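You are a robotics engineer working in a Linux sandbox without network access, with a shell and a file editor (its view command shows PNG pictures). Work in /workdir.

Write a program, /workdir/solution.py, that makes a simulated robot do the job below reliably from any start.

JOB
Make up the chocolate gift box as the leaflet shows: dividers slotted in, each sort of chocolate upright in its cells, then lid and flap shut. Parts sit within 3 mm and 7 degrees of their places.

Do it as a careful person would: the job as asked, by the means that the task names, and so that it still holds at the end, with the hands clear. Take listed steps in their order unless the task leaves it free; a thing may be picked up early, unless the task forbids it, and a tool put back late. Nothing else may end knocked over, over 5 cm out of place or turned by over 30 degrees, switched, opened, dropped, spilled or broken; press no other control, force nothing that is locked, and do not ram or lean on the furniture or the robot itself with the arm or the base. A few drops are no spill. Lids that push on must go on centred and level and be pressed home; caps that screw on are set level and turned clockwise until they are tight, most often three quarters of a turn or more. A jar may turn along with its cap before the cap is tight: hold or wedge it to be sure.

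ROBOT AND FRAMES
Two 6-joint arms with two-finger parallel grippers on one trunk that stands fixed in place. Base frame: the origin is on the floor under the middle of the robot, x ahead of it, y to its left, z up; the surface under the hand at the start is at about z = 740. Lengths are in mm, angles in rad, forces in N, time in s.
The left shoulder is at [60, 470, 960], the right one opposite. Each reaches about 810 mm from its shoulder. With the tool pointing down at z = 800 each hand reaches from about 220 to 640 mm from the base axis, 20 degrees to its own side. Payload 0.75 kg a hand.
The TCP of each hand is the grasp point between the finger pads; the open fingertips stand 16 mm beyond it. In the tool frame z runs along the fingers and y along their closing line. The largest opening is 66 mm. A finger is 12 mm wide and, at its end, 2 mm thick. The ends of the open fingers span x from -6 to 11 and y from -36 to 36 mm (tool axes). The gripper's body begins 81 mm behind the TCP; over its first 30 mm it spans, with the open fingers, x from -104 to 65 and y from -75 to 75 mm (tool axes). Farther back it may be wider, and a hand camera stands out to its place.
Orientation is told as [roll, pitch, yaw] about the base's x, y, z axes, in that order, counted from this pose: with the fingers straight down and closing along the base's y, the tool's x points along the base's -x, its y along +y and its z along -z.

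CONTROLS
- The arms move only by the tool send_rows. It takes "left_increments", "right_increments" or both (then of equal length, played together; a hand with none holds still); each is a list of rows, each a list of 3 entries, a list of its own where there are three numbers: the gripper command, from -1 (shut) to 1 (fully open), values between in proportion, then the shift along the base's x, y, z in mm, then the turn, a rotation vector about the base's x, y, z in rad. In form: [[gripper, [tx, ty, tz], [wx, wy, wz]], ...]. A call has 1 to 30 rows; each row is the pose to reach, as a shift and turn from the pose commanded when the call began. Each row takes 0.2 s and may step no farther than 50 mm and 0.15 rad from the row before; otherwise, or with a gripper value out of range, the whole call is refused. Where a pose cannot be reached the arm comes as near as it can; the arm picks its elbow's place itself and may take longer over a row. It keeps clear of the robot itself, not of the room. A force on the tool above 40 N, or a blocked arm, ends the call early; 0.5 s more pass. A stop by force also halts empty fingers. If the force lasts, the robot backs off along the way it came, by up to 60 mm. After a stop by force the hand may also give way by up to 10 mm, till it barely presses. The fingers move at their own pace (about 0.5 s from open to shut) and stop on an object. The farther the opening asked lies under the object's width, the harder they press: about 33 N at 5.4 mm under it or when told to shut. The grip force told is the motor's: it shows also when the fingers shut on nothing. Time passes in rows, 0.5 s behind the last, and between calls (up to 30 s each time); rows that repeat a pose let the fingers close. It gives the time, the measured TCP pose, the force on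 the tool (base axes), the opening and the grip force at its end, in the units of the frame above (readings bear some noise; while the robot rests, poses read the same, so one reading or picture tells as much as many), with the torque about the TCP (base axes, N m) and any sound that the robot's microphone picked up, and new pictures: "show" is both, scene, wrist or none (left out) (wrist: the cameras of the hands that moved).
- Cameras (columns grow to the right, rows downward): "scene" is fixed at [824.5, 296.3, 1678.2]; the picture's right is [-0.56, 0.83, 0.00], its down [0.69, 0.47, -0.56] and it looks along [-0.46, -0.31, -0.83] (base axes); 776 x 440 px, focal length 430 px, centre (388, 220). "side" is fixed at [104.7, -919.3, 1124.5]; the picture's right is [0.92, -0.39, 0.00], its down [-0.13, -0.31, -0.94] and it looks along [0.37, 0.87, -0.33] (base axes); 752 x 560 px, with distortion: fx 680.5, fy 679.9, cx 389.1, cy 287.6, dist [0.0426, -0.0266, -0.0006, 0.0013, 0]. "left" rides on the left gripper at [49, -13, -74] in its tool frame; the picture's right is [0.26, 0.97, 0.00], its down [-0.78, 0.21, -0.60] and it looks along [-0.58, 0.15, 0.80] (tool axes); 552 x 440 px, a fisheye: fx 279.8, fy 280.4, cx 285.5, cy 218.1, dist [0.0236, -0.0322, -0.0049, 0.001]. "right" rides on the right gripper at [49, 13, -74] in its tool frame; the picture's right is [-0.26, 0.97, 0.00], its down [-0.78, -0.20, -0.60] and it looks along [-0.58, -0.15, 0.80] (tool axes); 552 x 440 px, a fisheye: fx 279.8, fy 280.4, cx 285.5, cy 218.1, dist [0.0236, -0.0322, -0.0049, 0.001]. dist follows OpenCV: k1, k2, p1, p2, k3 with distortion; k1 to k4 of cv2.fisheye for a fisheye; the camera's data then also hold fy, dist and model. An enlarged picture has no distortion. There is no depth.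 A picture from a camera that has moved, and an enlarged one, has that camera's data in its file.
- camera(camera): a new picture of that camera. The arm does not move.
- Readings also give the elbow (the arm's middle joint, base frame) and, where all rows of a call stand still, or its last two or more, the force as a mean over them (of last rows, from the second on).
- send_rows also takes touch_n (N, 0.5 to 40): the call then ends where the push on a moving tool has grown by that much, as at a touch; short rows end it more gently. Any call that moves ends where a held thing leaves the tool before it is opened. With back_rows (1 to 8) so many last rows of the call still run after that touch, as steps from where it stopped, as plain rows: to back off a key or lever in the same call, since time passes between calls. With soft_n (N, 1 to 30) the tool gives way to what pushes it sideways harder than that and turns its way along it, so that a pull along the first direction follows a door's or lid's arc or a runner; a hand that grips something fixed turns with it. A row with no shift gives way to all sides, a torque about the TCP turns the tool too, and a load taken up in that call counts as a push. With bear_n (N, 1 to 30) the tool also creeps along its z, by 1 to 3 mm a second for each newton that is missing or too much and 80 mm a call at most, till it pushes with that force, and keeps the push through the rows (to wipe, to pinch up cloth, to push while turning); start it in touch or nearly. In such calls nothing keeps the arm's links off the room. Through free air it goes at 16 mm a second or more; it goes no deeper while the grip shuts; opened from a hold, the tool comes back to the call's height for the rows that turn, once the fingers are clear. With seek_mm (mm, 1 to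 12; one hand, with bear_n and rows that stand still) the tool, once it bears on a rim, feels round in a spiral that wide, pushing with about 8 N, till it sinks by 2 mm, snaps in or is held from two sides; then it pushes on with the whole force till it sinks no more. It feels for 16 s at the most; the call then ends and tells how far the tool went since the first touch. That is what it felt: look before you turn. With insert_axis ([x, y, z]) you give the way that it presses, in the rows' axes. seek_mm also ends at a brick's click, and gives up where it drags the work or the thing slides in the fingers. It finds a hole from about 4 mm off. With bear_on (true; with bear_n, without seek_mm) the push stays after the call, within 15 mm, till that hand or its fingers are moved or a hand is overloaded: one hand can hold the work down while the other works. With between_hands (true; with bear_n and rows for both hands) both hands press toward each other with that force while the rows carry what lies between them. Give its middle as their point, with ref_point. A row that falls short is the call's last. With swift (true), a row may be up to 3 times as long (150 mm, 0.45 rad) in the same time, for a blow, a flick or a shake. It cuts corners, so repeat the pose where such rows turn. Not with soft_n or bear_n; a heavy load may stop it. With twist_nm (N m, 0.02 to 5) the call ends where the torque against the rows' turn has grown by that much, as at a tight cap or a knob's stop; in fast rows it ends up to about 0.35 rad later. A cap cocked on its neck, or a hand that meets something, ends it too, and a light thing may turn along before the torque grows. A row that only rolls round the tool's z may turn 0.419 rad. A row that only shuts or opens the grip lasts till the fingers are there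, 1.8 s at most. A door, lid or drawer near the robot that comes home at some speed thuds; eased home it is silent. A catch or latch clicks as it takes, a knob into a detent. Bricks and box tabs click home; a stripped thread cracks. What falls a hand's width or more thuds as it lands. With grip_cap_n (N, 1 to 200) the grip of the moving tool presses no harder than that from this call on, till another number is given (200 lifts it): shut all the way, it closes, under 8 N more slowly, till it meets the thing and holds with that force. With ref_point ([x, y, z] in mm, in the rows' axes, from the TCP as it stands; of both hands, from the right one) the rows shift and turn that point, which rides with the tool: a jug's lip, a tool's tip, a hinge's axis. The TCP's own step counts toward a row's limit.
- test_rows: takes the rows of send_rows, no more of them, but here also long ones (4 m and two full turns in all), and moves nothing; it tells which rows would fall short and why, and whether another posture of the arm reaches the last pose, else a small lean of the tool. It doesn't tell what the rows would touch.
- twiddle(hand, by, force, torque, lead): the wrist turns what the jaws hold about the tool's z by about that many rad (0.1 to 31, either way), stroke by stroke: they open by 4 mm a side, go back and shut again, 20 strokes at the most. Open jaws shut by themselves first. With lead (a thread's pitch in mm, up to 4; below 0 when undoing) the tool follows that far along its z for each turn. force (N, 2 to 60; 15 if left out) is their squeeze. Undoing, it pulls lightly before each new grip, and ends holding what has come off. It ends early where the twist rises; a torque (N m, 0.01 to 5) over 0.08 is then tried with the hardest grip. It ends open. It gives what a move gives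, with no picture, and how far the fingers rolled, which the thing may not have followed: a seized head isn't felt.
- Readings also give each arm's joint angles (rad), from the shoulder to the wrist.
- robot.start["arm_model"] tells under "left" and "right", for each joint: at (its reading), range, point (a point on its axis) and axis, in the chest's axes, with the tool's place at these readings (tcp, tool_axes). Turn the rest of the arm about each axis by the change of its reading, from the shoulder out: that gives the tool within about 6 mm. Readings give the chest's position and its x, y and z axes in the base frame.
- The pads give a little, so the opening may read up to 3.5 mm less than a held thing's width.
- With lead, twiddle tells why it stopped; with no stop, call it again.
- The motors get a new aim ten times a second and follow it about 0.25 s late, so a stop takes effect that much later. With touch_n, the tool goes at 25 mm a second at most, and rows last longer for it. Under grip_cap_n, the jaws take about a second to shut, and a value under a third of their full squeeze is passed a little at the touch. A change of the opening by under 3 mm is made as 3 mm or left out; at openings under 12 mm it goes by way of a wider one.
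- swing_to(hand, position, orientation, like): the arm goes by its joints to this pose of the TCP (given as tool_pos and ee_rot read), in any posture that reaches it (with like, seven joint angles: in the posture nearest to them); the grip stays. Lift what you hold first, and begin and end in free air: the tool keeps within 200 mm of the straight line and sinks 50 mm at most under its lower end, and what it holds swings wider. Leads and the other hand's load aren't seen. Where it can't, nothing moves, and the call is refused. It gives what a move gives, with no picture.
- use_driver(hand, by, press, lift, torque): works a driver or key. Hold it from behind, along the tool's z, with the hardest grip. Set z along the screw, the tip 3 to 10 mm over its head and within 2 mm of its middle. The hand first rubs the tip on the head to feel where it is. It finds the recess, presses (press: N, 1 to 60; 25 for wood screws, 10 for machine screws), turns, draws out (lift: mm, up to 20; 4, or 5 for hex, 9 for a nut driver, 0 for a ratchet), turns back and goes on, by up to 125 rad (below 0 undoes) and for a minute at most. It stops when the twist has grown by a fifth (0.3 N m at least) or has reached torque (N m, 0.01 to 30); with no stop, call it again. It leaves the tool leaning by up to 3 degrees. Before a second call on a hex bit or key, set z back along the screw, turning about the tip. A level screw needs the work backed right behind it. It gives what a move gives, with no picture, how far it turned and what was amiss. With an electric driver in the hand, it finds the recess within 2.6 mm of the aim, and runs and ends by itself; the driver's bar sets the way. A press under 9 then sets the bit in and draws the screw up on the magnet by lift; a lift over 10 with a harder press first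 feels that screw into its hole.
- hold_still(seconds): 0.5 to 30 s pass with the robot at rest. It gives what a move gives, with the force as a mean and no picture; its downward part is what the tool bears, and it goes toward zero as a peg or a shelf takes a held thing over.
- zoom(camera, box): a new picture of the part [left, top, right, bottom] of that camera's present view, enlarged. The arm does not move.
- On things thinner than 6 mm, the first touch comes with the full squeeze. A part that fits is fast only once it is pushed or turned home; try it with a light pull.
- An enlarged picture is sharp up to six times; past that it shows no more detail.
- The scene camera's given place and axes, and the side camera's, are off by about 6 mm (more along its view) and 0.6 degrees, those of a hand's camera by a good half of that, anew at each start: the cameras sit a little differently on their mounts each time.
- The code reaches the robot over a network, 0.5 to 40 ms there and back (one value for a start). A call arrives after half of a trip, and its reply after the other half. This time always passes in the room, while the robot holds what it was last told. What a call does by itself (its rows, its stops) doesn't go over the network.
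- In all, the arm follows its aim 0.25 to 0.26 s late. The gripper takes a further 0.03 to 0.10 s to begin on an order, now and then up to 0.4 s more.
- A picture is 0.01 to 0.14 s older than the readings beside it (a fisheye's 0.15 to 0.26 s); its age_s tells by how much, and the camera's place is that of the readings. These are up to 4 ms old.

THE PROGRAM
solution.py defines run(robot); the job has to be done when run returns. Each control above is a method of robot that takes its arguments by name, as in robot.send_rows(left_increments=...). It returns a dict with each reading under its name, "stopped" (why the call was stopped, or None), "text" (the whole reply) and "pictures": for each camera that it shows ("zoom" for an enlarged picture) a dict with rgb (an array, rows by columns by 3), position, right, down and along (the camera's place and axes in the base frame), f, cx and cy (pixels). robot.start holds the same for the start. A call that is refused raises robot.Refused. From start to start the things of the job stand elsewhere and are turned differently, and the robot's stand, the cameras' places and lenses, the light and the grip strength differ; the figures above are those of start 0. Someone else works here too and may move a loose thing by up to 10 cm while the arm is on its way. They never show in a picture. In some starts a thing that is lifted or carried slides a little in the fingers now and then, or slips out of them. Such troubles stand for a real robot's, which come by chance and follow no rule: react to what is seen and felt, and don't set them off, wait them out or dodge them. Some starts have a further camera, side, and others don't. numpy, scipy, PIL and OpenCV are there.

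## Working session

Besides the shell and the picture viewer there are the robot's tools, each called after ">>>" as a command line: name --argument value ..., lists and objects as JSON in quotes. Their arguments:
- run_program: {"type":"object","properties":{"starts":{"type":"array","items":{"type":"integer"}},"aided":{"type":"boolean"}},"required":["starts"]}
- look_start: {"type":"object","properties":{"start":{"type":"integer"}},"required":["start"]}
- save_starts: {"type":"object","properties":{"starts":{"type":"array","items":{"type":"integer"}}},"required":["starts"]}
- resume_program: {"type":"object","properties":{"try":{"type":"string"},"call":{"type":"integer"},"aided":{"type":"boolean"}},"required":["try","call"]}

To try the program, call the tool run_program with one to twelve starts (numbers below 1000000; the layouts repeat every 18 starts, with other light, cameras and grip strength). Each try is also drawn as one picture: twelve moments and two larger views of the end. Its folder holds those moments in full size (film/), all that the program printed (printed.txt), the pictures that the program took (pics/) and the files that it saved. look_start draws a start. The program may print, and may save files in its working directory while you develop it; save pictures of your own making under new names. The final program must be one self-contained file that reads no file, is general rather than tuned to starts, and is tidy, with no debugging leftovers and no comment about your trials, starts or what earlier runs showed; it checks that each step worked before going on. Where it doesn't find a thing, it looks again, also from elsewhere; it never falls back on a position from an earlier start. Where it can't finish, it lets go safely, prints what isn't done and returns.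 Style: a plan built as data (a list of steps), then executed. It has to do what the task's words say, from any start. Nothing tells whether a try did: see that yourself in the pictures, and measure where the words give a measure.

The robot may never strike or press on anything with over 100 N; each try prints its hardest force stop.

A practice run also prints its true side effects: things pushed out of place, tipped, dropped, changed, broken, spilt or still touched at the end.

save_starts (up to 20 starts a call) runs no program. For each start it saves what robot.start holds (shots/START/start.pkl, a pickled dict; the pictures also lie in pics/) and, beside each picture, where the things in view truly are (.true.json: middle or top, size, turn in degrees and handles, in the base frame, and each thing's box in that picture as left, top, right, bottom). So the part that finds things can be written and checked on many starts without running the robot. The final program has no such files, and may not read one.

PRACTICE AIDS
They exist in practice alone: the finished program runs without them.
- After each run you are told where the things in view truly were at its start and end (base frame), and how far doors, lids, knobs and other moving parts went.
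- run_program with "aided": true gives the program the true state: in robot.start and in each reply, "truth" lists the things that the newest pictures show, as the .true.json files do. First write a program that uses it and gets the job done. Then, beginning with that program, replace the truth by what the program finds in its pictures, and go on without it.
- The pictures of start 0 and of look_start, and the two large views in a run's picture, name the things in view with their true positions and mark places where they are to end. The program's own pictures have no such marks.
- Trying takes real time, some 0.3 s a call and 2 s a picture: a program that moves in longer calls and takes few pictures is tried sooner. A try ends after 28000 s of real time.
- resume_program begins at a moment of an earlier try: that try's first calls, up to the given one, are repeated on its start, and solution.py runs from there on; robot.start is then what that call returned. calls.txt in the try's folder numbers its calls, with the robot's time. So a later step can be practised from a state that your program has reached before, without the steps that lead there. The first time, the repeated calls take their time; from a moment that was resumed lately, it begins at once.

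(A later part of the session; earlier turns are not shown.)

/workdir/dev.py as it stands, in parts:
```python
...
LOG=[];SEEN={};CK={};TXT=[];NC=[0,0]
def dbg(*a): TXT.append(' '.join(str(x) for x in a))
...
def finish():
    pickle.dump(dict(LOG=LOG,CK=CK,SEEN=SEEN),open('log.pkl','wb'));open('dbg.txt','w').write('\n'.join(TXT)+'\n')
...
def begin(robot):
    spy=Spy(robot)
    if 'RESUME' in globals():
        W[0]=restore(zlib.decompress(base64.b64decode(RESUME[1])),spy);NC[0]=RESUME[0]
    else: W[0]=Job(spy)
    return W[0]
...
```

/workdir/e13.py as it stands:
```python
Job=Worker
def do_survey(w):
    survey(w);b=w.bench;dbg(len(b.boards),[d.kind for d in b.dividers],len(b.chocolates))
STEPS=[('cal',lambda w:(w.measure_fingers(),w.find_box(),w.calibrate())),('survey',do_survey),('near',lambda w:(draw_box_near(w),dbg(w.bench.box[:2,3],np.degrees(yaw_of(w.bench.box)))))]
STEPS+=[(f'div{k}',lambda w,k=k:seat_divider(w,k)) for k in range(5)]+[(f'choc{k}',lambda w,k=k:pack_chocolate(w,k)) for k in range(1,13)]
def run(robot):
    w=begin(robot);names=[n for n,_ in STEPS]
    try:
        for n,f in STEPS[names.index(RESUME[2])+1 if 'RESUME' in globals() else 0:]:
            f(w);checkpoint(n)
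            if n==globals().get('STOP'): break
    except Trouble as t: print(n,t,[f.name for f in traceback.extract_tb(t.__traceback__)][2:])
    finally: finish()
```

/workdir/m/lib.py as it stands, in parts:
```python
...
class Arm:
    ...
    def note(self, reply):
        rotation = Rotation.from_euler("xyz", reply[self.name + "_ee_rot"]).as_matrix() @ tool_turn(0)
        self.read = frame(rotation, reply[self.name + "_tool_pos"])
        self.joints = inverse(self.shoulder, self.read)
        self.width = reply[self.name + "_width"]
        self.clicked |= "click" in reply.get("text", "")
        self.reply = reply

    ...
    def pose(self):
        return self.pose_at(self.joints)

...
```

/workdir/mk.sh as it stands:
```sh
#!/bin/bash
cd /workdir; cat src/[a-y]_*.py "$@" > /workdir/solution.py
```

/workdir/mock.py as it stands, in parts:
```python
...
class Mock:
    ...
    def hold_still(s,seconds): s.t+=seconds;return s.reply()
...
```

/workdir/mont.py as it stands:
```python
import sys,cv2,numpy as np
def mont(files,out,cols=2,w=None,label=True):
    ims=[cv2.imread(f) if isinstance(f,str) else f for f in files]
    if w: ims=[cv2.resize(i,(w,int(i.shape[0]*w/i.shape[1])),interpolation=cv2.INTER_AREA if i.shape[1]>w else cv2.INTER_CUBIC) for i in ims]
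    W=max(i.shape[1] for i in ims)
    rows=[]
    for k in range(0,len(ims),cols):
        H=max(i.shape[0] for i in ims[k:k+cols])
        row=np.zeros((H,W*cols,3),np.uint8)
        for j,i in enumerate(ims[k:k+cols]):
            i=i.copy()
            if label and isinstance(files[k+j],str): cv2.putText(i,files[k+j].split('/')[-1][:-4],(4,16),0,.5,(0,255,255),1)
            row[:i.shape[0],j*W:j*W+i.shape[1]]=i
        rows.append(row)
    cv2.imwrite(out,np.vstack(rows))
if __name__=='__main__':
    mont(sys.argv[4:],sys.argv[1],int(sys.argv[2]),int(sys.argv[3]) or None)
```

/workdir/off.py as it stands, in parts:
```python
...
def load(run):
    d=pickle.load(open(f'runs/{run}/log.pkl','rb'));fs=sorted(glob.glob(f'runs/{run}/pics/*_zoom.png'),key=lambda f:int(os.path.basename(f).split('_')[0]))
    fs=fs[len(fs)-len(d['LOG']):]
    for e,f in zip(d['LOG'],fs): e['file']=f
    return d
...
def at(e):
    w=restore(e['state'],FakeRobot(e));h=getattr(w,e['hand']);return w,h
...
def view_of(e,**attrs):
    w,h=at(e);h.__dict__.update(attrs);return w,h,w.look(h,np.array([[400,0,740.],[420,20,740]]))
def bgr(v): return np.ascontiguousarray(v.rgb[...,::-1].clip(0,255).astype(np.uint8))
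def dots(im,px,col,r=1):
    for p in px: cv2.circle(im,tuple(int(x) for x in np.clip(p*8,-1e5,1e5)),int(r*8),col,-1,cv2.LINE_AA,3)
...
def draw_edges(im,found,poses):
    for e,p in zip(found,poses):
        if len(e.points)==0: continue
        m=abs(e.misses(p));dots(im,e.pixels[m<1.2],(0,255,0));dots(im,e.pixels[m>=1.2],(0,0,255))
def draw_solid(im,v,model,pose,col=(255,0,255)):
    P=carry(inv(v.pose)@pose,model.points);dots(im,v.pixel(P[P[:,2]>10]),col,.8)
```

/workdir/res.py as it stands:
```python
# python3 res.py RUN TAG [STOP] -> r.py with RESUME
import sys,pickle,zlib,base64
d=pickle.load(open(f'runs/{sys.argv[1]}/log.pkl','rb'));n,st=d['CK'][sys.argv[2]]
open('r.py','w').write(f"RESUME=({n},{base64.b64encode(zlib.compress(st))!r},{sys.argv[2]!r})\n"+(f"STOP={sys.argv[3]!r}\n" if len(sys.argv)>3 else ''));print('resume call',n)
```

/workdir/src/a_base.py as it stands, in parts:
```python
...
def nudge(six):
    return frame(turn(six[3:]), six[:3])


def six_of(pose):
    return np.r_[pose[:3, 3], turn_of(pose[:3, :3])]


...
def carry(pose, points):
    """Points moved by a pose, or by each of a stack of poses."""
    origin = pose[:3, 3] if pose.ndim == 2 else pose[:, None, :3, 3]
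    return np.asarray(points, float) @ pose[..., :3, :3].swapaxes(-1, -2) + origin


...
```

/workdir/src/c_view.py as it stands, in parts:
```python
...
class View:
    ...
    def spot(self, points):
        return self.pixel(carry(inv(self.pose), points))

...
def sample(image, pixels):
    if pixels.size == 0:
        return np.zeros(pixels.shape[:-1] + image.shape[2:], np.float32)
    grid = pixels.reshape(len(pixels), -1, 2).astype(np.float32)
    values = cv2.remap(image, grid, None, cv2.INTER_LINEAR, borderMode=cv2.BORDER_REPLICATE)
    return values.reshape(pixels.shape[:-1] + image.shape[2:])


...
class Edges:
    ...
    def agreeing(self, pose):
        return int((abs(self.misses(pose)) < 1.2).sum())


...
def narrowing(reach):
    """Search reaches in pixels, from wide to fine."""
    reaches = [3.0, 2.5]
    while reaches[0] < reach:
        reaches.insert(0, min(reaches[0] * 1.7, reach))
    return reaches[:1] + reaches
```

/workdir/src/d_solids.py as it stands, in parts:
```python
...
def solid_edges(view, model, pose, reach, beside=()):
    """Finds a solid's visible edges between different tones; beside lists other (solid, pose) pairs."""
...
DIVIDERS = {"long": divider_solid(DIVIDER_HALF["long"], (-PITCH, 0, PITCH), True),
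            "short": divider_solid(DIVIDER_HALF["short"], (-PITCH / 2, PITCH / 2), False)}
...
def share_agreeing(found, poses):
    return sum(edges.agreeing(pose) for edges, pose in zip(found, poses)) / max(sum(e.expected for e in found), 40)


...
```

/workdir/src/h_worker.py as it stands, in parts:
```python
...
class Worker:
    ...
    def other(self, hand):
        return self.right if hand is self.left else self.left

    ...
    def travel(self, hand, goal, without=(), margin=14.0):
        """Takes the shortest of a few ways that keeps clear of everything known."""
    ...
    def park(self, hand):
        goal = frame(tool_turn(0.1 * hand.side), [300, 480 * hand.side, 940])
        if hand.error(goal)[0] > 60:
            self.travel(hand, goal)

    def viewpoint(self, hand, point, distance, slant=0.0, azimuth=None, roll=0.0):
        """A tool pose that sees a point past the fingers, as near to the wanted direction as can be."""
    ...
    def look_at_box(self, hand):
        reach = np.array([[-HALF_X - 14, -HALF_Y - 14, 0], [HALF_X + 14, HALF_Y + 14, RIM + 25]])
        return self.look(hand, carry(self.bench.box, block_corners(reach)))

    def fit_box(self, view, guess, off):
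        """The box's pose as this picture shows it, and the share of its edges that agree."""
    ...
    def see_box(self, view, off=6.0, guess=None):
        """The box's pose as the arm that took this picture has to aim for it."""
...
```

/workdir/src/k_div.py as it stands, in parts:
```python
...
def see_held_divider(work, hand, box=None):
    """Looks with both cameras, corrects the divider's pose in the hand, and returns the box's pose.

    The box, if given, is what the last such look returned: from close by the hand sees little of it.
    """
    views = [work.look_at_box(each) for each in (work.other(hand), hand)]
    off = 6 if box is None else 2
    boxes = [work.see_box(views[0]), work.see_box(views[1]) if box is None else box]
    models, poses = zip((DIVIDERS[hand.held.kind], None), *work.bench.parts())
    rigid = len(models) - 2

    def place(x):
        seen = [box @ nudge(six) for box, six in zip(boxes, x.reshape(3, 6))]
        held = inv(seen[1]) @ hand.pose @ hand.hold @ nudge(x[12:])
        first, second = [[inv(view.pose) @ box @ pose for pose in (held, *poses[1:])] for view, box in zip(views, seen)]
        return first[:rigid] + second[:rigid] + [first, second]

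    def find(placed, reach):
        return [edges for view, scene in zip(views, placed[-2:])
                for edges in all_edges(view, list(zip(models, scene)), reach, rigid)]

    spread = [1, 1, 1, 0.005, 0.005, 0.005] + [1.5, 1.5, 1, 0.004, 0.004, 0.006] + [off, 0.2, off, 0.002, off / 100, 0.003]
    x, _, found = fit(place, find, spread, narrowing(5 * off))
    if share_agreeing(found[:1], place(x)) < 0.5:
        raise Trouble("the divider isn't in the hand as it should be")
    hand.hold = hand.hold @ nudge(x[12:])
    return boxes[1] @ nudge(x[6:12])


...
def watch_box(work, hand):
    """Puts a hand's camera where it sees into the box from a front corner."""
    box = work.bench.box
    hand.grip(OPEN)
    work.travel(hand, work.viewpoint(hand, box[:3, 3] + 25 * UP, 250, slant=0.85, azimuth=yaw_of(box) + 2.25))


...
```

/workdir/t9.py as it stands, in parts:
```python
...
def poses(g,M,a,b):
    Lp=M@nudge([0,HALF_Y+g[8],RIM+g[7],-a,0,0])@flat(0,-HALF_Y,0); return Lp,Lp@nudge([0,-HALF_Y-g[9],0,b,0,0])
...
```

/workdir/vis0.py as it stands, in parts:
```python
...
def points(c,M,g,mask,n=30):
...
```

View /workdir/v/a.png

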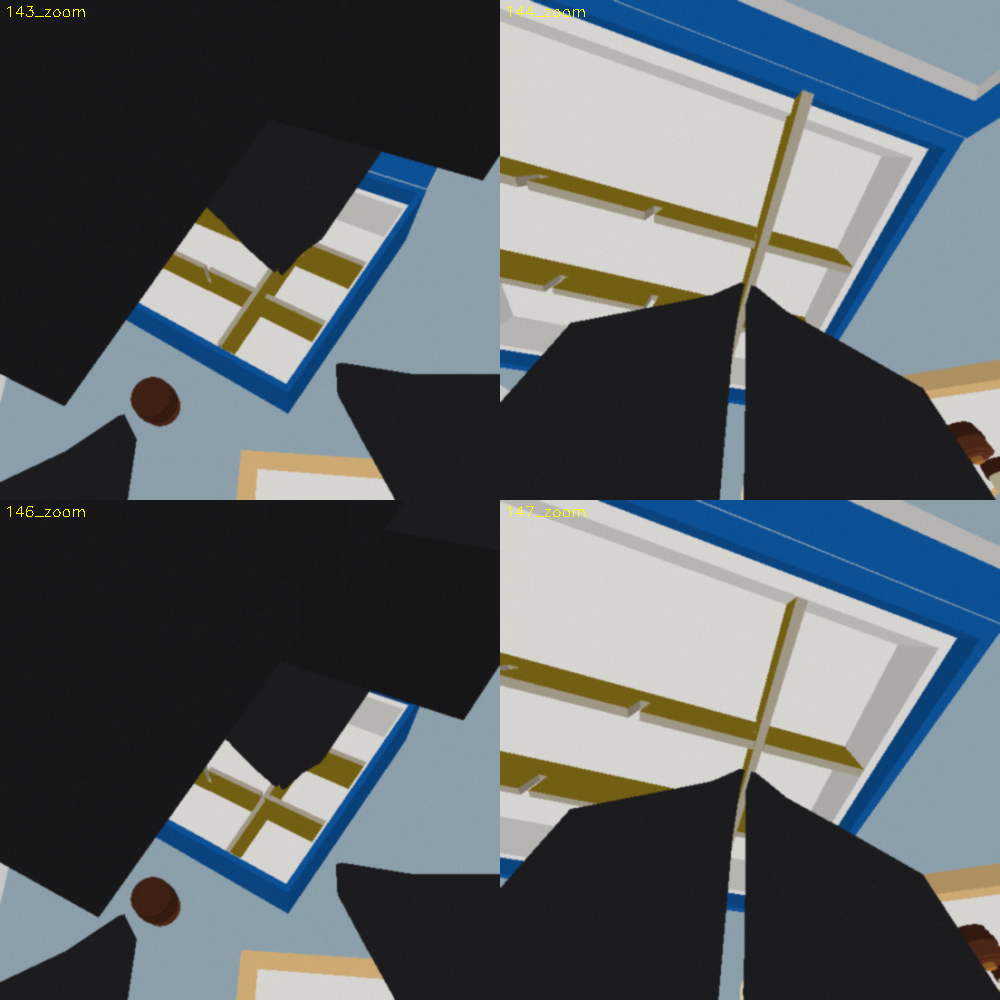

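```bash
cd /workdir && python3 - <<'E'
import re
p='src/k_div.py';s=open(p).read()
s=s.replace("""    if share_agreeing(found[:1], place(x)) < 0.5:
        raise""","""    own = slice(0, rigid + 1, rigid if box is not None else rigid + 1)
    dbg("   shares", [(e.agreeing(p), e.expected) for e, p in zip(found[::rigid], place(x)[::rigid])])
    if share_agreeing(found[own], place(x)[own]) < 0.45:
        raise""")
s=s.replace("""    boxes = [work.see_box(views[0]), work.see_box(views[1]) if box is None else box]
""","""    boxes = [work.see_box(views[0]), work.see_box(views[1]) if box is None else box]
""")
s=s.replace("250, slant=0.85","250, slant=0.95")
open(p,'w').write(s)
E
./mk.sh dev.py e13.py && python3 mock.py 1; grep -v settle m/dbg.txt | tail -70
```

```text
--- seed 1 box [418.  38.] -37
choc2 the right arm can't reach there ['pack_chocolate', 'set_in_cell', 'f', 'settle', 'move']
[mock] t 362 calls 263 box [334.  18.] -30 seated 5 chocs 2 1.4 lid 2.09 0 hits {}
real 40
   shares [(63, 94), (47, 52)]
   shares [(112, 113), (51, 54)]
   stage 0 [ 0.4  0.5 35. ] [ 0.3  1.1 14.8] [ -0.3  -0.1  28.3  -0.8   0.4 178.9] 3.2
   shares [(121, 125), (53, 53)]
   stage 1 [ 0.1  0.3 25.8] [0.2 0.2 4.6] [ -0.5  -0.1  28.1  -0.6   0.6 178.9] 3.2
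   shares [(80, 80), (50, 50)]
   stage 2 [ 0.1  0.1 11.8] [0.2 0.4 4.6] [ -0.5  -0.   28.2  -0.4   0.8 178.9] 3.2
   shares [(28, 29), (26, 26)]
   stage 3 [ 0.   0.3 -1.4] [0.3 0.1 3. ] [ -0.6  -0.   28.7  -0.5   0.8 178.9] 3.2
      grip left 14.0 14.0 0.0 [321.1   1.3 770.5] call 118
== div1 call 119 pic 43 t 181.4 real 18 cpu 20
      grip right 66.0 66.0 0.0 [ 325.  -134.9  836.7] call 120
      grip left 66.0 66.0 0.0 [320.9   1.3 815.3] call 122
      grip left 0.0 3.1 5.0 [330.9 321.3 783.1] call 130
   shares [(43, 43), (46, 47)]
   shares [(39, 39), (45, 46)]
   stage 0 [ 0.4  0.2 34.7] [0.5 0.4 1.8] [ 1.  -0.2 26.9 -0.1 -1.6 -0.1] 3.1
   shares [(38, 38), (44, 45)]
   stage 1 [ 0.1  0.5 25.1] [0.4 0.5 2.4] [ 1.1 -0.2 27.  -0.1 -1.5 -0.1] 3.1
   shares [(26, 26), (44, 44)]
   stage 2 [ 0.   0.3 12.5] [0.1 0.3 3.7] [ 1.1 -0.2 27.3 -0.2 -1.4 -0.1] 3.1
   shares [(13, 13), (18, 18)]
   stage 3 [ 1.3  0.3 -2.1] [1.3 0.7 2.9] [ 0.4 -0.1 28.2 -0.2 -1.2 -0.2] 3.1
      grip left 14.0 14.0 0.0 [366.6  -3.8 770.1] call 157
== div2 call 158 pic 54 t 224.0 real 22 cpu 24
      grip right 66.0 66.0 0.0 [ 325.  -135.   836.8] call 159
      grip left 66.0 66.0 0.0 [366.7  -4.  815.5] call 161
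      grip left 0.0 3.2 5.0 [372.3 314.3 783.5] call 168
   shares [(65, 65), (46, 47)]
   shares [(57, 57), (44, 45)]
   stage 0 [ 0.4  0.3 34.4] [0.5 0.6 0.7] [ 0.7 -0.1 27.5 -0.1 -1.2 -0.2] 3.2
   shares [(55, 55), (42, 43)]
   stage 1 [ 0.   0.3 25.6] [0.3 0.1 2.8] [ 0.7 -0.1 27.6 -0.1 -1.2 -0.2] 3.2
   shares [(29, 29), (42, 44)]
   stage 2 [ 0.2  0.2 12. ] [0.1 0.3 5.5] [ 0.6 -0.1 27.8 -0.2 -0.9 -0.2] 3.2
   shares [(14, 14), (17, 18)]
   stage 3 [ 0.9  0.1 -1.4] [0.9 0.1 2.7] [ 0.6 -0.2 28.1 -0.2 -0.8 -0.2] 3.2
      grip left 14.0 14.0 0.0 [331.2  17.3 771. ] call 189
== div3 call 190 pic 65 t 262.1 real 27 cpu 29
      grip right 66.0 66.0 0.0 [ 324.5 -134.6  836.6] call 191
      grip left 66.0 66.0 0.0 [331.1  17.7 815.4] call 193
      grip left 0.0 3.1 5.0 [413.  307.4 782.5] call 200
   shares [(80, 80), (45, 46)]
   shares [(62, 62), (44, 45)]
   stage 0 [ 0.3  0.2 34.8] [0.2 0.4 3.7] [ -0.6  -0.1  27.2  -1.2   0.1 178.9] 3.1
   shares [(62, 62), (42, 43)]
   stage 1 [ 0.   0.4 25.3] [0.4 0.4 2.7] [ -0.6  -0.1  27.1  -1.1   0.2 178.8] 3.1
   shares [(49, 49), (35, 37)]
   stage 2 [ 1.4  0.1 12.4] [1.3 0.3 2.9] [ -1.2  -0.1  27.2  -1.1   0.3 178.9] 3.1
   shares [(15, 15), (18, 18)]
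   stage 3 [ 1.1  0.2 -1.4] [1.2 0.1 3.8] [ -1.2  -0.1  27.6  -0.7   0.2 178.8] 3.1
      grip left 14.0 14.0 0.0 [296.7  39.8 770. ] call 222
== div4 call 223 pic 76 t 297.3 real 33 cpu 35
   see star [ 373.6 -206.5  767.9] [ 0. -0.  1.] -2.342979655869499 2.6 ('right', np.float64(-7.0), 44)
      grip right 0.0 24.6 5.0 [ 372.8 -205.6  783.1] call 230
   hold [ 0.3 -0.2 -1.8] [-7.5 -7.5] 0.99 1
   hold [-0.2  0.1 -0.7] [-7.5 -4.8] 0.95 1
   hold [-0.   0.   0.1] [-4.8 -5. ] 0.98 1
   cell 1 [0.8 0.1 5.8]
      grip right 28.6 28.6 0.0 [335.5  64.3 772.9] call 243
   placed 1 [ 0.1 -0.3 -0.3] 0.83
== choc1 call 245 pic 81 t 331.6 real 37 cpu 38
   see nut [ 492.2 -167.   767.2] [-0.  0.  1.] -5.783365677564916 2.2 ('right', np.float64(-7.0), 44)
      grip right 0.0 24.6 5.0 [ 492.2 -168.   779.4] call 250
   hold [ 1.1 -0.3 -4.1] [-7.5 -4.5] 0.92 1
      grip right 38.6 38.6 0.0 [ 401.  -258.9  775.9] call 255
   see foil [ 442.7 -203.6  768.6] [0. 0. 1.] 4.153817190796872 2.3 ('right', np.float64(-7.0), 44)
      grip right 0.0 24.6 5.0 [ 441.4 -204.4  789.6] call 261
   hold [ 0.4  0.3 -0.5] [-7.5 -5.3] 0.92 1
   hold [-0.3  0.1 -0.5] [-5.3 -2.7] 0.9 1
```

```bash
cd /workdir && python3 res.py 021_start3 near choc3 && ./mk.sh dev.py e13.py r.py; ls runs
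```

```text
resume call 64
002_start0
003_start21
003_start3
003_start9
004_start3
004_start9
006_start0
007_start0
008_start0
009_start0
010_start0
010_start6
011_start6
012_start0
013_start0
014_start0
015_start0
016_start0
017_start0
017_start12
017_start16
017_start17
017_start2
017_start5
018_start12
018_start3
019_start12
019_start3
020_start12
021_start3
```

>>> resume_program --try "021_start3" --call 64 --aided true

```text
start 3: the program ran to its end; ended at 174 s after 27 calls; force stops 0; side effects: chocolates long is still touched; picture: runs/022_start3/film.png
truly, at the start (base frame, mm): chocolate gift box middle [481.0, 5.0, 757.0], turned 111.0 degrees; long divider middle [594.0, 266.0, 766.0], turned -92.0 degrees; long divider middle [552.0, 268.0, 766.0], turned -92.0 degrees; short divider middle [510.0, 269.0, 766.0], turned -92.0 degrees; short divider middle [468.0, 271.0, 766.0], turned -92.0 degrees; short divider middle [426.0, 272.0, 766.0], turned -92.0 degrees; foiled chocolate middle [397.0, -148.0, 768.0], turned -178.0 degrees; star chocolate middle [499.0, -271.0, 767.0], turned 63.0 degrees; nut chocolate middle [360.0, -411.0, 752.0], turned 116.0 degrees; star chocolate middle [446.0, -157.0, 767.0], turned -104.0 degrees; nut chocolate middle [440.0, -241.0, 767.0], turned -76.0 degrees; foiled chocolate middle [558.0, -252.0, 768.0], turned -48.0 degrees; foiled chocolate middle [367.0, -311.0, 753.0], turned 113.0 degrees; nut chocolate middle [479.0, -350.0, 767.0], turned 162.0 degrees; star chocolate middle [650.0, -240.0, 753.0], turned 105.0 degrees; nut chocolate middle [618.0, -432.0, 753.0], turned -163.0 degrees
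truly, at the end (base frame, mm): chocolate gift box middle [327.0, 30.0, 757.0], turned -29.0 degrees; long divider middle [595.0, 266.0, 766.0], turned -92.0 degrees; long divider middle [336.0, 51.0, 783.0], turned -29.0 degrees; short divider middle [511.0, 269.0, 766.0], turned -92.0 degrees; short divider middle [469.0, 271.0, 766.0], turned -92.0 degrees; short divider middle [427.0, 272.0, 766.0], turned -92.0 degrees; foiled chocolate middle [397.0, -148.0, 768.0], turned -178.0 degrees; star chocolate middle [499.0, -271.0, 767.0], turned 63.0 degrees; nut chocolate middle [360.0, -411.0, 752.0], turned 116.0 degrees; star chocolate middle [446.0, -157.0, 767.0], turned -104.0 degrees; nut chocolate middle [440.0, -241.0, 767.0], turned -76.0 degrees; foiled chocolate middle [558.0, -252.0, 768.0], turned -48.0 degrees; foiled chocolate middle [367.0, -311.0, 753.0], turned 113.0 degrees; nut chocolate middle [479.0, -350.0, 767.0], turned 162.0 degrees; star chocolate middle [650.0, -240.0, 753.0], turned 105.0 degrees; nut chocolate middle [618.0, -432.0, 753.0], turned -163.0 degrees
div0 the divider isn't in the hand as it should be ['seat_divider', 'insert_divider', 'see_held_divider']
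```

```bash
cd /workdir && cat runs/022_start3/dbg.txt; cat > sh.py <<'E'
# python3 sh.py RUN cols width n... : montage of logged pictures (n may be a:b)
import sys
exec(open('off.py').read())
d=load(sys.argv[1]);L=d['LOG'];ns=[]
for a in sys.argv[4:]:
    ns+=list(range(len(L)))[slice(*[int(x) if x else None for x in a.split(':')])] if ':' in a else [int(a)]
for n in ns: print(n,L[n]['hand'],L[n]['call'],L[n]['stack'][1:4])
os.system(f"python3 mont.py v/a.png {sys.argv[2]} {sys.argv[3]} "+' '.join(L[n]['file'] for n in ns))
E
python3 sh.py 022_start3 3 400 :
```

```text
      grip right 66.0 66.1 0.0 [ 296.7 -480.7  935.1] call 65
      grip left 66.0 66.1 0.2 [298.5 479.7 941.3] call 67
      settle left 2 [ 0.8 -0.3  1.9] 8 call 72
      settle left 4 [ 2.5 -1.1  2.5] 9 call 76
      grip left 0.0 1.7 25.9 [559.7 260.2 783.6] call 77
   shares [(66, 117), (18, 49)]
      settle left 7 [-0.2 -0.2 -0.3] 2 call 89
   shares [(57, 131), (12, 46)]
0 left 69 ['pick_divider', 'seat_divider', '<lambda>']
1 right 81 ['look_at_box', 'see_held_divider', 'insert_divider']
2 left 82 ['look_at_box', 'see_held_divider', 'insert_divider']
3 right 90 ['look_at_box', 'see_held_divider', 'insert_divider']
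4 left 91 ['look_at_box', 'see_held_divider', 'insert_divider']
```

View /workdir/v/a.png

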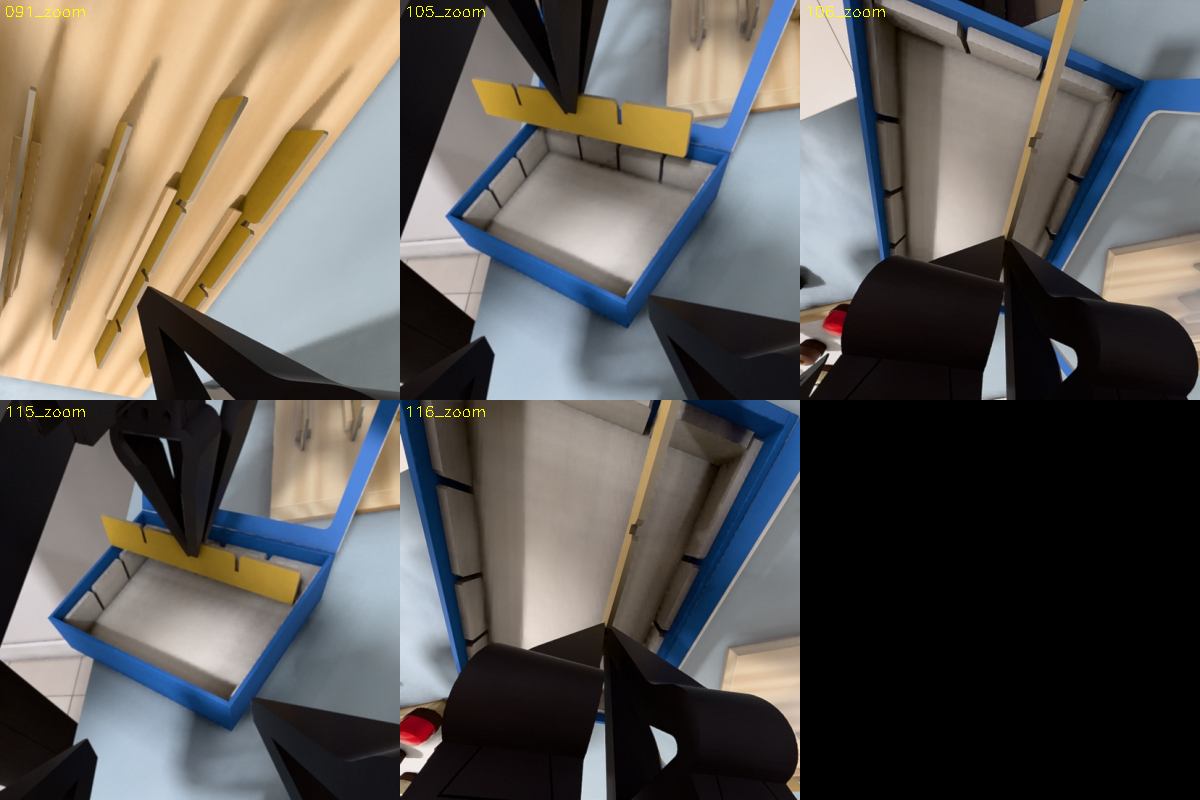

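```bash
cd /workdir && cat > t18.py <<'E'
import sys
exec(open('off.py').read())
d=load(sys.argv[1]);L=d['LOG'];n=int(sys.argv[2])
def held_fit(n,box=None):
    w,h=at(L[n+1]);w0,h0,v0=view_of(L[n]);_,_,v1=view_of(L[n+1]);vs=iter([v0,v1]);w.look_at_box=lambda h:next(vs)
    global fit
    of=fit;last=[]
    def f(place,find,*a,**k):
        r=of(place,find,*a,**k);last[:]=[place(r[0]),r];return r
    fit=f
    try: b=see_held_divider(w,h,box)
    except Trouble as t: print(t);b=None
    fit=of
    poses,(x,sd,found)=last;rigid=len(found)//2;print(x.reshape(3,6)*[1,1,1,57,57,57],'\n',sd.reshape(3,6)*[1,1,1,57,57,57],TXT[-1])
    ims=[]
    for k,v in enumerate((v0,v1)):
        im=bgr(v);draw_solid(im,v,DIVIDERS[h.held.kind],v.pose@poses[k*rigid]);draw_edges(im,found[k*rigid:(k+1)*rigid],poses[k*rigid:(k+1)*rigid]);ims.append(im)
    return b,np.hstack(ims)
b,im=held_fit(n);cv2.imwrite('v/a.png',cv2.resize(im,None,fx=1.5,fy=1.5))
E
python3 t18.py 022_start3 1
```

```text
[[-0.  -0.1 -0.1 -0.2  0.   0. ]
 [ 6.5  0.  -0.   0.1  0.1  0.1]
 [ 2.6  0.6  2.2  0.   1.3  0.4]] 
 [[0.1 0.1 0.2 0.1 0.1 0.1]
 [0.1 0.1 0.2 0.2 0.1 0.1]
 [0.1 0.1 0.3 0.1 0.2 0.1]]    shares [(66, 117), (18, 49)]
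```

View /workdir/v/a.png

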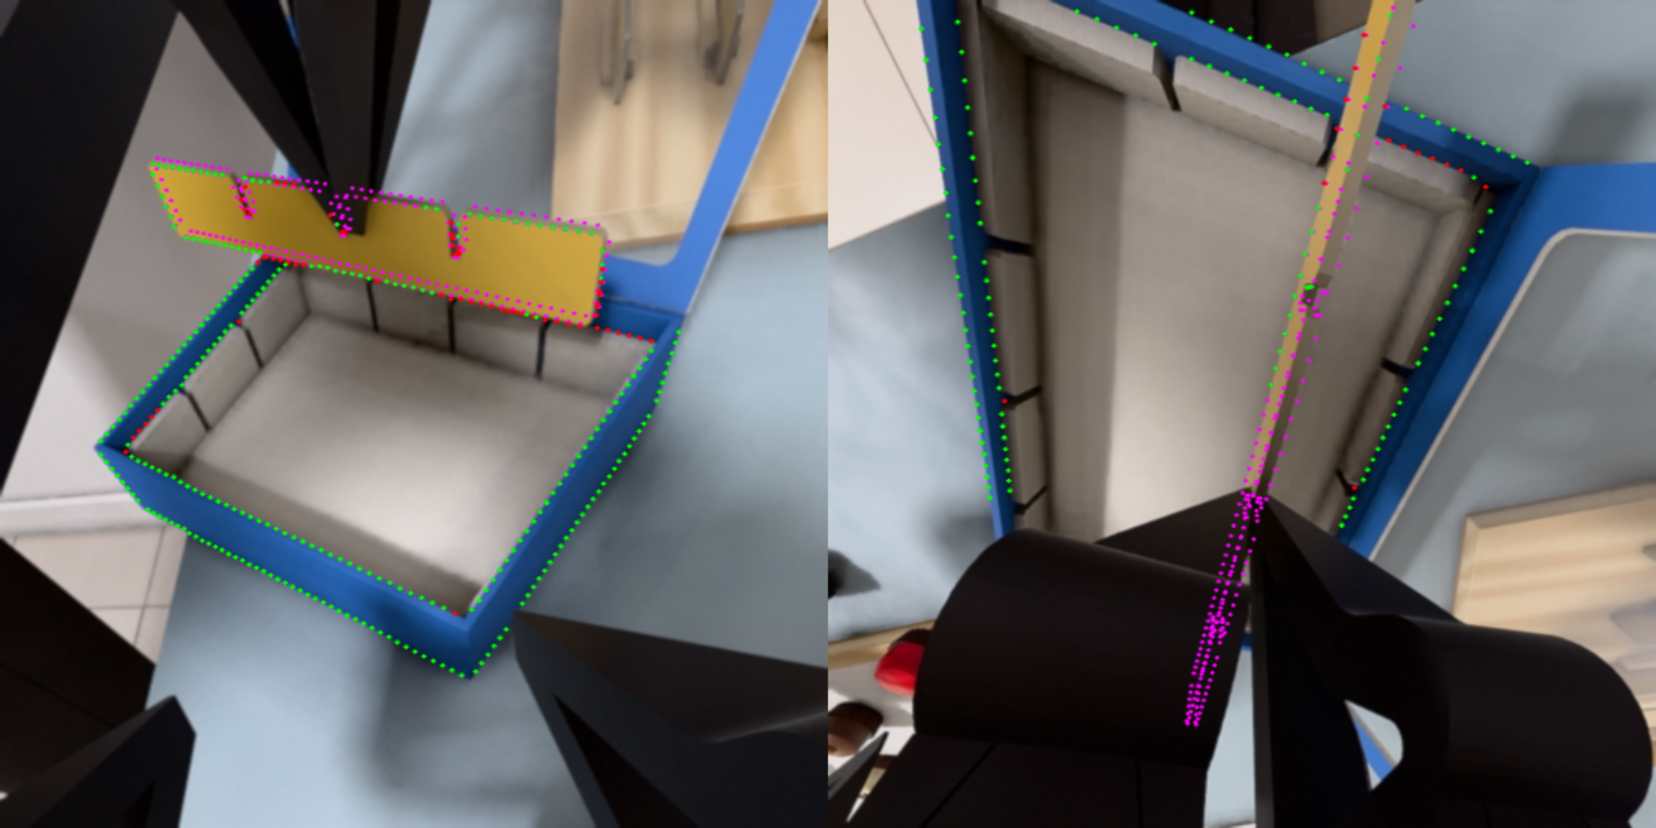

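```bash
cd /workdir && python3 - <<'E'
p='src/k_div.py';s=open(p).read()
s=s.replace("""    spread = [1, 1, 1, 0.005, 0.005, 0.005] + [1.5, 1.5, 1, 0.004, 0.004, 0.006] + [off, 0.2, off, 0.002, off / 100, 0.003]
""","""    spread = np.r_[[1, 1, 1, 0.005, 0.005, 0.005], off * np.array([0.7, 0.7, 0.5, 0.002, 0.002, 0.003]),
                   off * np.array([1, 0.15, 1, 0.002, 0.01, 0.003])]
""")
open(p,'w').write(s)
E
cat >> t18.py <<'E'
for m in map(int,sys.argv[3:]):
    b,im2=held_fit(m,b);im=np.vstack([im,im2])
cv2.imwrite('v/a.png',cv2.resize(im,None,fx=1.2,fy=1.2))
E
python3 t18.py 022_start3 1 3
```

```text
[[-0.1 -0.1 -0.3 -0.2  0.   0. ]
 [ 6.5  0.  -0.   0.3  0.1  0.1]
 [ 2.7  0.7  2.   0.9  1.1  0.6]] 
 [[0.1 0.1 0.2 0.1 0.1 0.1]
 [0.1 0.1 0.2 0.3 0.2 0.1]
 [0.2 0.2 0.4 0.3 0.3 0.2]]    shares [(73, 118), (21, 49)]
the divider isn't in the hand as it should be
[[-0.4  0.1 -0.8 -0.3  0.2 -0. ]
 [-0.2  0.7  1.7  0.2  0.  -0.1]
 [ 1.3 -0.   0.4  0.1  1.2 -0.2]] 
 [[0.1 0.1 0.2 0.1 0.1 0.1]
 [0.1 0.1 0.1 0.2 0.1 0.1]
 [0.2 0.2 0.3 0.2 0.3 0.2]]    shares [(59, 131), (12, 46)]
```

View /workdir/v/a.png

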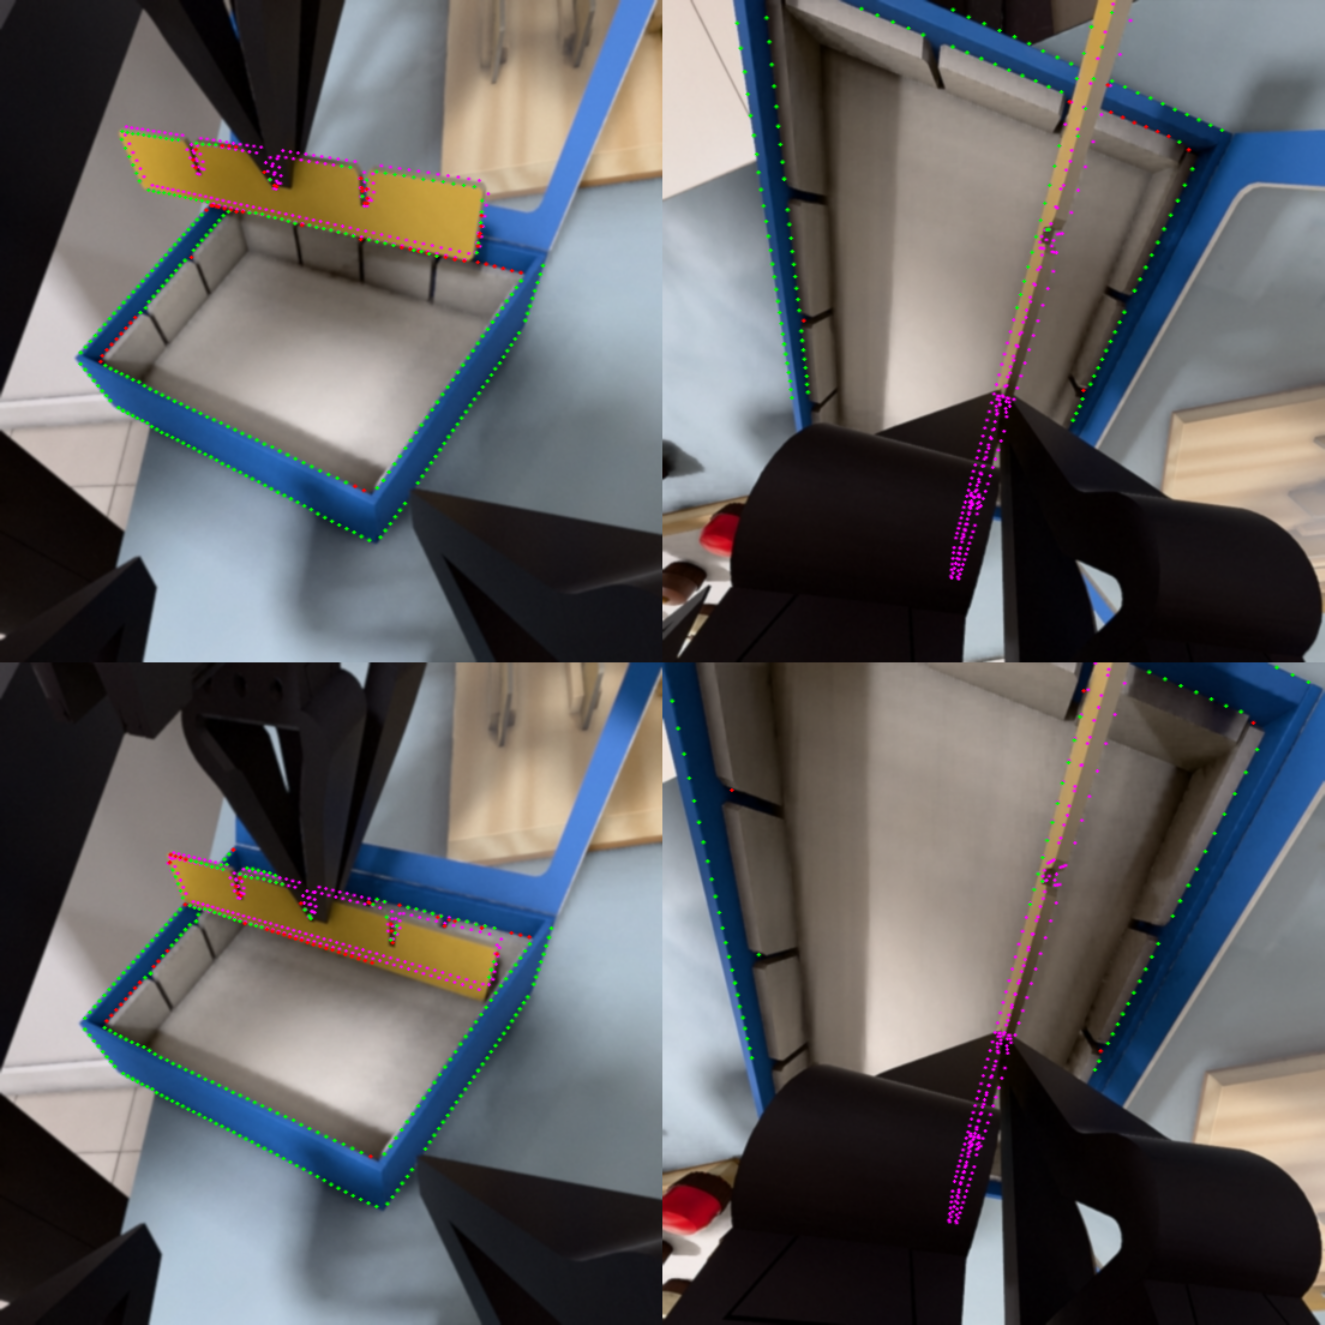

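```bash
cd /workdir && cat > t19.py <<'E'
import sys
exec(open('off.py').read())
np.set_printoptions(precision=2)
d=load(sys.argv[1]);L=d['LOG'];ims=[]
for n in map(int,sys.argv[2:]):
    w,h,v=view_of(L[n]);box=w.see_box(v);H=w.left;M=DIVIDERS[H.held.kind]
    g=H.pose@H.hold
    s=inv(v.pose)@g
    x,sd,f=fit(lambda x:[s@nudge(x)],lambda p,r:[solid_edges(v,M,p[0],r)],[8,8,8,.05,.1,.05],narrowing(30))
    P=g@nudge(x);print(n,x*[1,1,1,57,57,57],sd*[1,1,1,57,57,57],f[0].agreeing(s@nudge(x)),f[0].expected,'in box',six_of(inv(box)@P)*[1,1,1,57,57,57])
    # rectified face
    eye=inv(P)@v.pose[:,3];y=1.5*np.sign(eye[1])
    X,Z=np.meshgrid(np.arange(-92,92,.125),np.arange(30,-6,-.125));im=sample(v.rgb,v.spot(carry(P,np.stack([X,X*0+y,Z],-1).reshape(-1,3))).reshape(*X.shape,2))[...,::-1].clip(0,255).astype(np.uint8).copy()
    Q=M.points[M.points[:,1]*y>0];dots(im,np.c_[(Q[:,0]+92)*8,(30-Q[:,2])*8],(255,0,255),1.5);ims.append(im)
cv2.imwrite('v/a.png',np.vstack(ims))
E
python3 t19.py 022_start3 1 3
```

```text
1 [ 5.44 10.31  7.07 -1.1   1.27  0.5 ] [0.71 0.79 0.66 0.6  0.25 0.35] 84 114 in box [ -5.46  13.96  64.55  -3.91  -1.64 178.26]
3 [ 3.4   9.39  2.   -0.94 -0.57  0.39] [0.88 1.   0.94 0.59 0.34 0.39] 82 118 in box [  1.72  17.16  37.13   0.35   1.54 178.17]
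```

View /workdir/v/a.png

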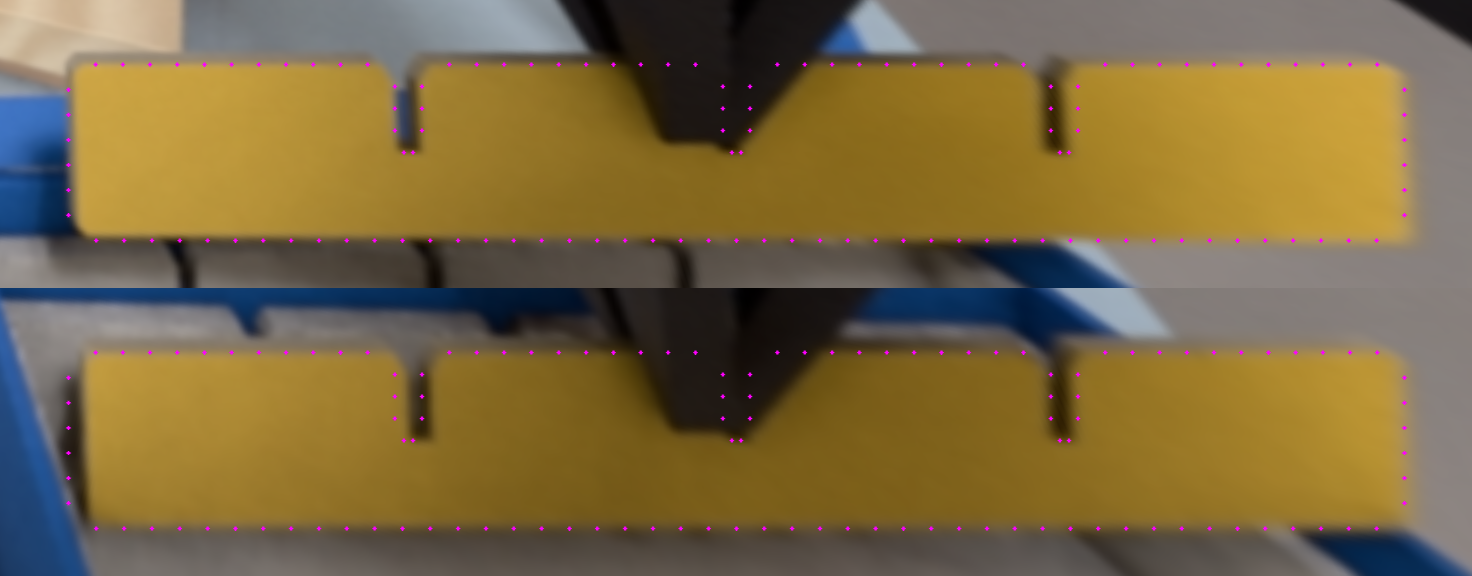

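```bash
cd /workdir && python3 - <<'E'
exec(open('off.py').read())
np.set_printoptions(precision=2)
d=load('022_start3');L=d['LOG']
for e in L[1:]:
    w,h,v=view_of(e);H=w.left
    print(e['n'],e['hand'],e['time'],[(t['name'],t['centre'],t.get('turn',t.get('yaw'))) for t in e['truth'] or [] if 'box' in t['name'] or ('long' in t['name'] and t['centre'][1]<150)])
    print('   left pose',H.pose[:3,3],'div mid',carry(H.pose@H.hold,[0,0,11]),'box',w.bench.box[:3,3])
    for off in(3,6,12):
        b,s=w.fit_box(v,w.bench.box,off);print('   fit',off,six_of(b)*[1,1,1,57.3,57.3,57.3],round(s,2),'div in box',six_of(inv(b)@H.pose@H.hold)[:3])
print(L[1]['truth'][0])
E
tail -30 runs/022_start3/calls.txt
```

```text
1 right 144.6 [('chocolate gift box', [327.0, 30.0, 757.0], -29.0), ('long divider', [328.0, 52.0, 807.0], -28.0)]
   left pose [340.96  46.65 824.01] div mid [340.95  46.72 806.51] box [331.64  29.21 740.  ]
   fit 3 [328.    26.57 737.99   0.61   1.21 -28.69] 0.77 div in box [ 0.33 24.22 57.42]
   fit 6 [327.94  26.63 737.84   0.58   1.29 -28.68] 0.77 div in box [ 0.36 24.14 57.59]
   fit 12 [327.93  26.64 737.82   0.58   1.29 -28.67] 0.77 div in box [ 0.36 24.14 57.61]
2 left 168.1 [('chocolate gift box', [327.0, 30.0, 757.0], -29.0), ('long divider', [328.0, 52.0, 807.0], -28.0)]
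   left pose [340.96  46.65 824.01] div mid [340.95  46.72 806.51] box [331.64  29.21 740.  ]
   fit 3 [329.83  30.77 735.5   -0.29   0.76 -29.93] 0.66 div in box [ 0.96 18.91 60.18]
   fit 6 [329.39  31.09 735.46  -1.57   1.1  -29.95] 0.66 div in box [ 1.49 17.48 60.65]
   fit 12 [335.01  27.84 735.33  -1.19   1.19 -29.9 ] 0.87 div in box [-5.17 17.85 60.57]
3 right 144.6 [('chocolate gift box', [327.0, 30.0, 757.0], -29.0), ('long divider', [336.0, 51.0, 783.0], -29.0)]
   left pose [349.84  45.59 799.66] div mid [346.37  46.39 784.49] box [329.39  31.09 740.  ]
   fit 3 [328.28  26.07 738.63   0.57   0.93 -28.7 ] 0.85 div in box [ 5.35 26.39 34.83]
   fit 6 [328.27  26.08 738.62   0.59   0.95 -28.69] 0.85 div in box [ 5.35 26.4  34.83]
   fit 12 [328.26  26.1  738.61   0.6    0.96 -28.68] 0.85 div in box [ 5.36 26.39 34.84]
4 left 174.2 [('chocolate gift box', [327.0, 30.0, 757.0], -29.0), ('long divider', [336.0, 51.0, 783.0], -29.0)]
   left pose [349.84  45.59 799.66] div mid [346.37  46.39 784.49] box [329.39  31.09 740.  ]
   fit 3 [329.14  30.68 739.6    0.07   0.88 -30.  ] 0.91 div in box [ 6.42 21.81 34.06]
   fit 6 [329.17  30.73 739.5   -0.37   1.03 -30.01] 0.91 div in box [ 6.4  21.48 34.33]
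   fit 12 [329.31  30.99 739.24  -2.07   1.47 -29.99] 0.92 div in box [ 6.41 20.12 35.22]
{'name': 'chocolate gift box', 'centre': [327.0, 30.0, 757.0], 'size': [174.0, 133.0, 35.0], 'yaw': -29.0, 'tilt': 0, 'foot_top_z': [740.0, 775.0]}
62 130.0 s zoom
63 136.6 s send_rows
64 138.7 s send_rows
65 139.9 s send_rows
66 144.6 s send_rows
67 145.8 s send_rows
68 150.7 s send_rows
69 150.8 s zoom
70 152.7 s send_rows
71 153.9 s send_rows
72 154.6 s send_rows
73 155.7 s send_rows
74 156.5 s send_rows
75 157.2 s send_rows
76 157.9 s send_rows
77 159.7 s send_rows
78 160.8 s send_rows
79 162.1 s send_rows
80 168.1 s send_rows
81 168.2 s zoom
82 168.2 s zoom
83 169.8 s send_rows
84 170.5 s send_rows
85 171.2 s send_rows
86 172.0 s send_rows
87 172.7 s send_rows
88 173.4 s send_rows
89 174.2 s send_rows
90 174.2 s zoom
91 174.2 s zoom
```

```bash
cd /workdir && cat > e14.py <<'E'
Job=Worker
def run(robot):
    w=begin(robot)
    try:
        for hand in w.hands:
            w.park(w.other(hand))
            for slant,roll,distance in ((0.3,0,300),(0.1,1.5,200),(0.8,0,240)):
                w.travel(hand,w.viewpoint(hand,w.bench.box[:3,3],distance,slant,roll=roll));p0=hand.pose;b0=None;out=[]
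                for wait in (0,.5,1.5):
                    if wait: hand.note(hand.robot.hold_still(seconds=wait))
                    v=w.look_at_box(hand);b,s=w.fit_box(v,w.bench.box,14);cam=inv(b)@v.pose
                    if b0 is None: b0=cam
                    dbg(hand.name,wait,'read',six_of(inv(p0)@hand.pose)*[1,1,1,1e3,1e3,1e3],'seen',six_of(inv(b0)@cam)*[1,1,1,1e3,1e3,1e3],'box',six_of(b)*[1,1,1,57,57,57],round(s,2),LOG[-1]['pic'].get('age_s'))
    finally: finish()
E
python3 res.py 021_start3 near && ./mk.sh dev.py e14.py r.py
```

```text
resume call 64
```

>>> resume_program --try "021_start3" --call 64

```text
start 3: the program ran to its end; ended at 191 s after 37 calls; force stops 0; side effects: none; picture: runs/023_start3/film.png
truly, at the start (base frame, mm): chocolate gift box middle [481.0, 5.0, 757.0], turned 111.0 degrees; long divider middle [594.0, 266.0, 766.0], turned -92.0 degrees; long divider middle [552.0, 268.0, 766.0], turned -92.0 degrees; short divider middle [510.0, 269.0, 766.0], turned -92.0 degrees; short divider middle [468.0, 271.0, 766.0], turned -92.0 degrees; short divider middle [426.0, 272.0, 766.0], turned -92.0 degrees; foiled chocolate middle [397.0, -148.0, 768.0], turned -178.0 degrees; star chocolate middle [499.0, -271.0, 767.0], turned 63.0 degrees; nut chocolate middle [360.0, -411.0, 752.0], turned 116.0 degrees; star chocolate middle [446.0, -157.0, 767.0], turned -104.0 degrees; nut chocolate middle [440.0, -241.0, 767.0], turned -76.0 degrees; foiled chocolate middle [558.0, -252.0, 768.0], turned -48.0 degrees; foiled chocolate middle [367.0, -311.0, 753.0], turned 113.0 degrees; nut chocolate middle [479.0, -350.0, 767.0], turned 162.0 degrees; star chocolate middle [650.0, -240.0, 753.0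], turned 105.0 degrees; nut chocolate middle [618.0, -432.0, 753.0], turned -163.0 degrees
truly, at the end (base frame, mm): chocolate gift box middle [327.0, 30.0, 757.0], turned -29.0 degrees; long divider middle [594.0, 266.0, 766.0], turned -92.0 degrees; long divider middle [552.0, 268.0, 766.0], turned -92.0 degrees; short divider middle [510.0, 269.0, 766.0], turned -92.0 degrees; short divider middle [468.0, 271.0, 766.0], turned -92.0 degrees; short divider middle [426.0, 272.0, 766.0], turned -92.0 degrees; foiled chocolate middle [397.0, -148.0, 768.0], turned -178.0 degrees; star chocolate middle [499.0, -271.0, 767.0], turned 63.0 degrees; nut chocolate middle [360.0, -411.0, 752.0], turned 116.0 degrees; star chocolate middle [446.0, -157.0, 767.0], turned -104.0 degrees; nut chocolate middle [440.0, -241.0, 767.0], turned -76.0 degrees; foiled chocolate middle [558.0, -252.0, 768.0], turned -48.0 degrees; foiled chocolate middle [367.0, -311.0, 753.0], turned 113.0 degrees; nut chocolate middle [479.0, -350.0, 767.0], turned 162.0 degrees; star chocolate middle [650.0, -240.0, 753.0], turned 105.0 degrees; nut chocolate middle [618.0, -432.0, 753.0], turned -163.0 degrees
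```

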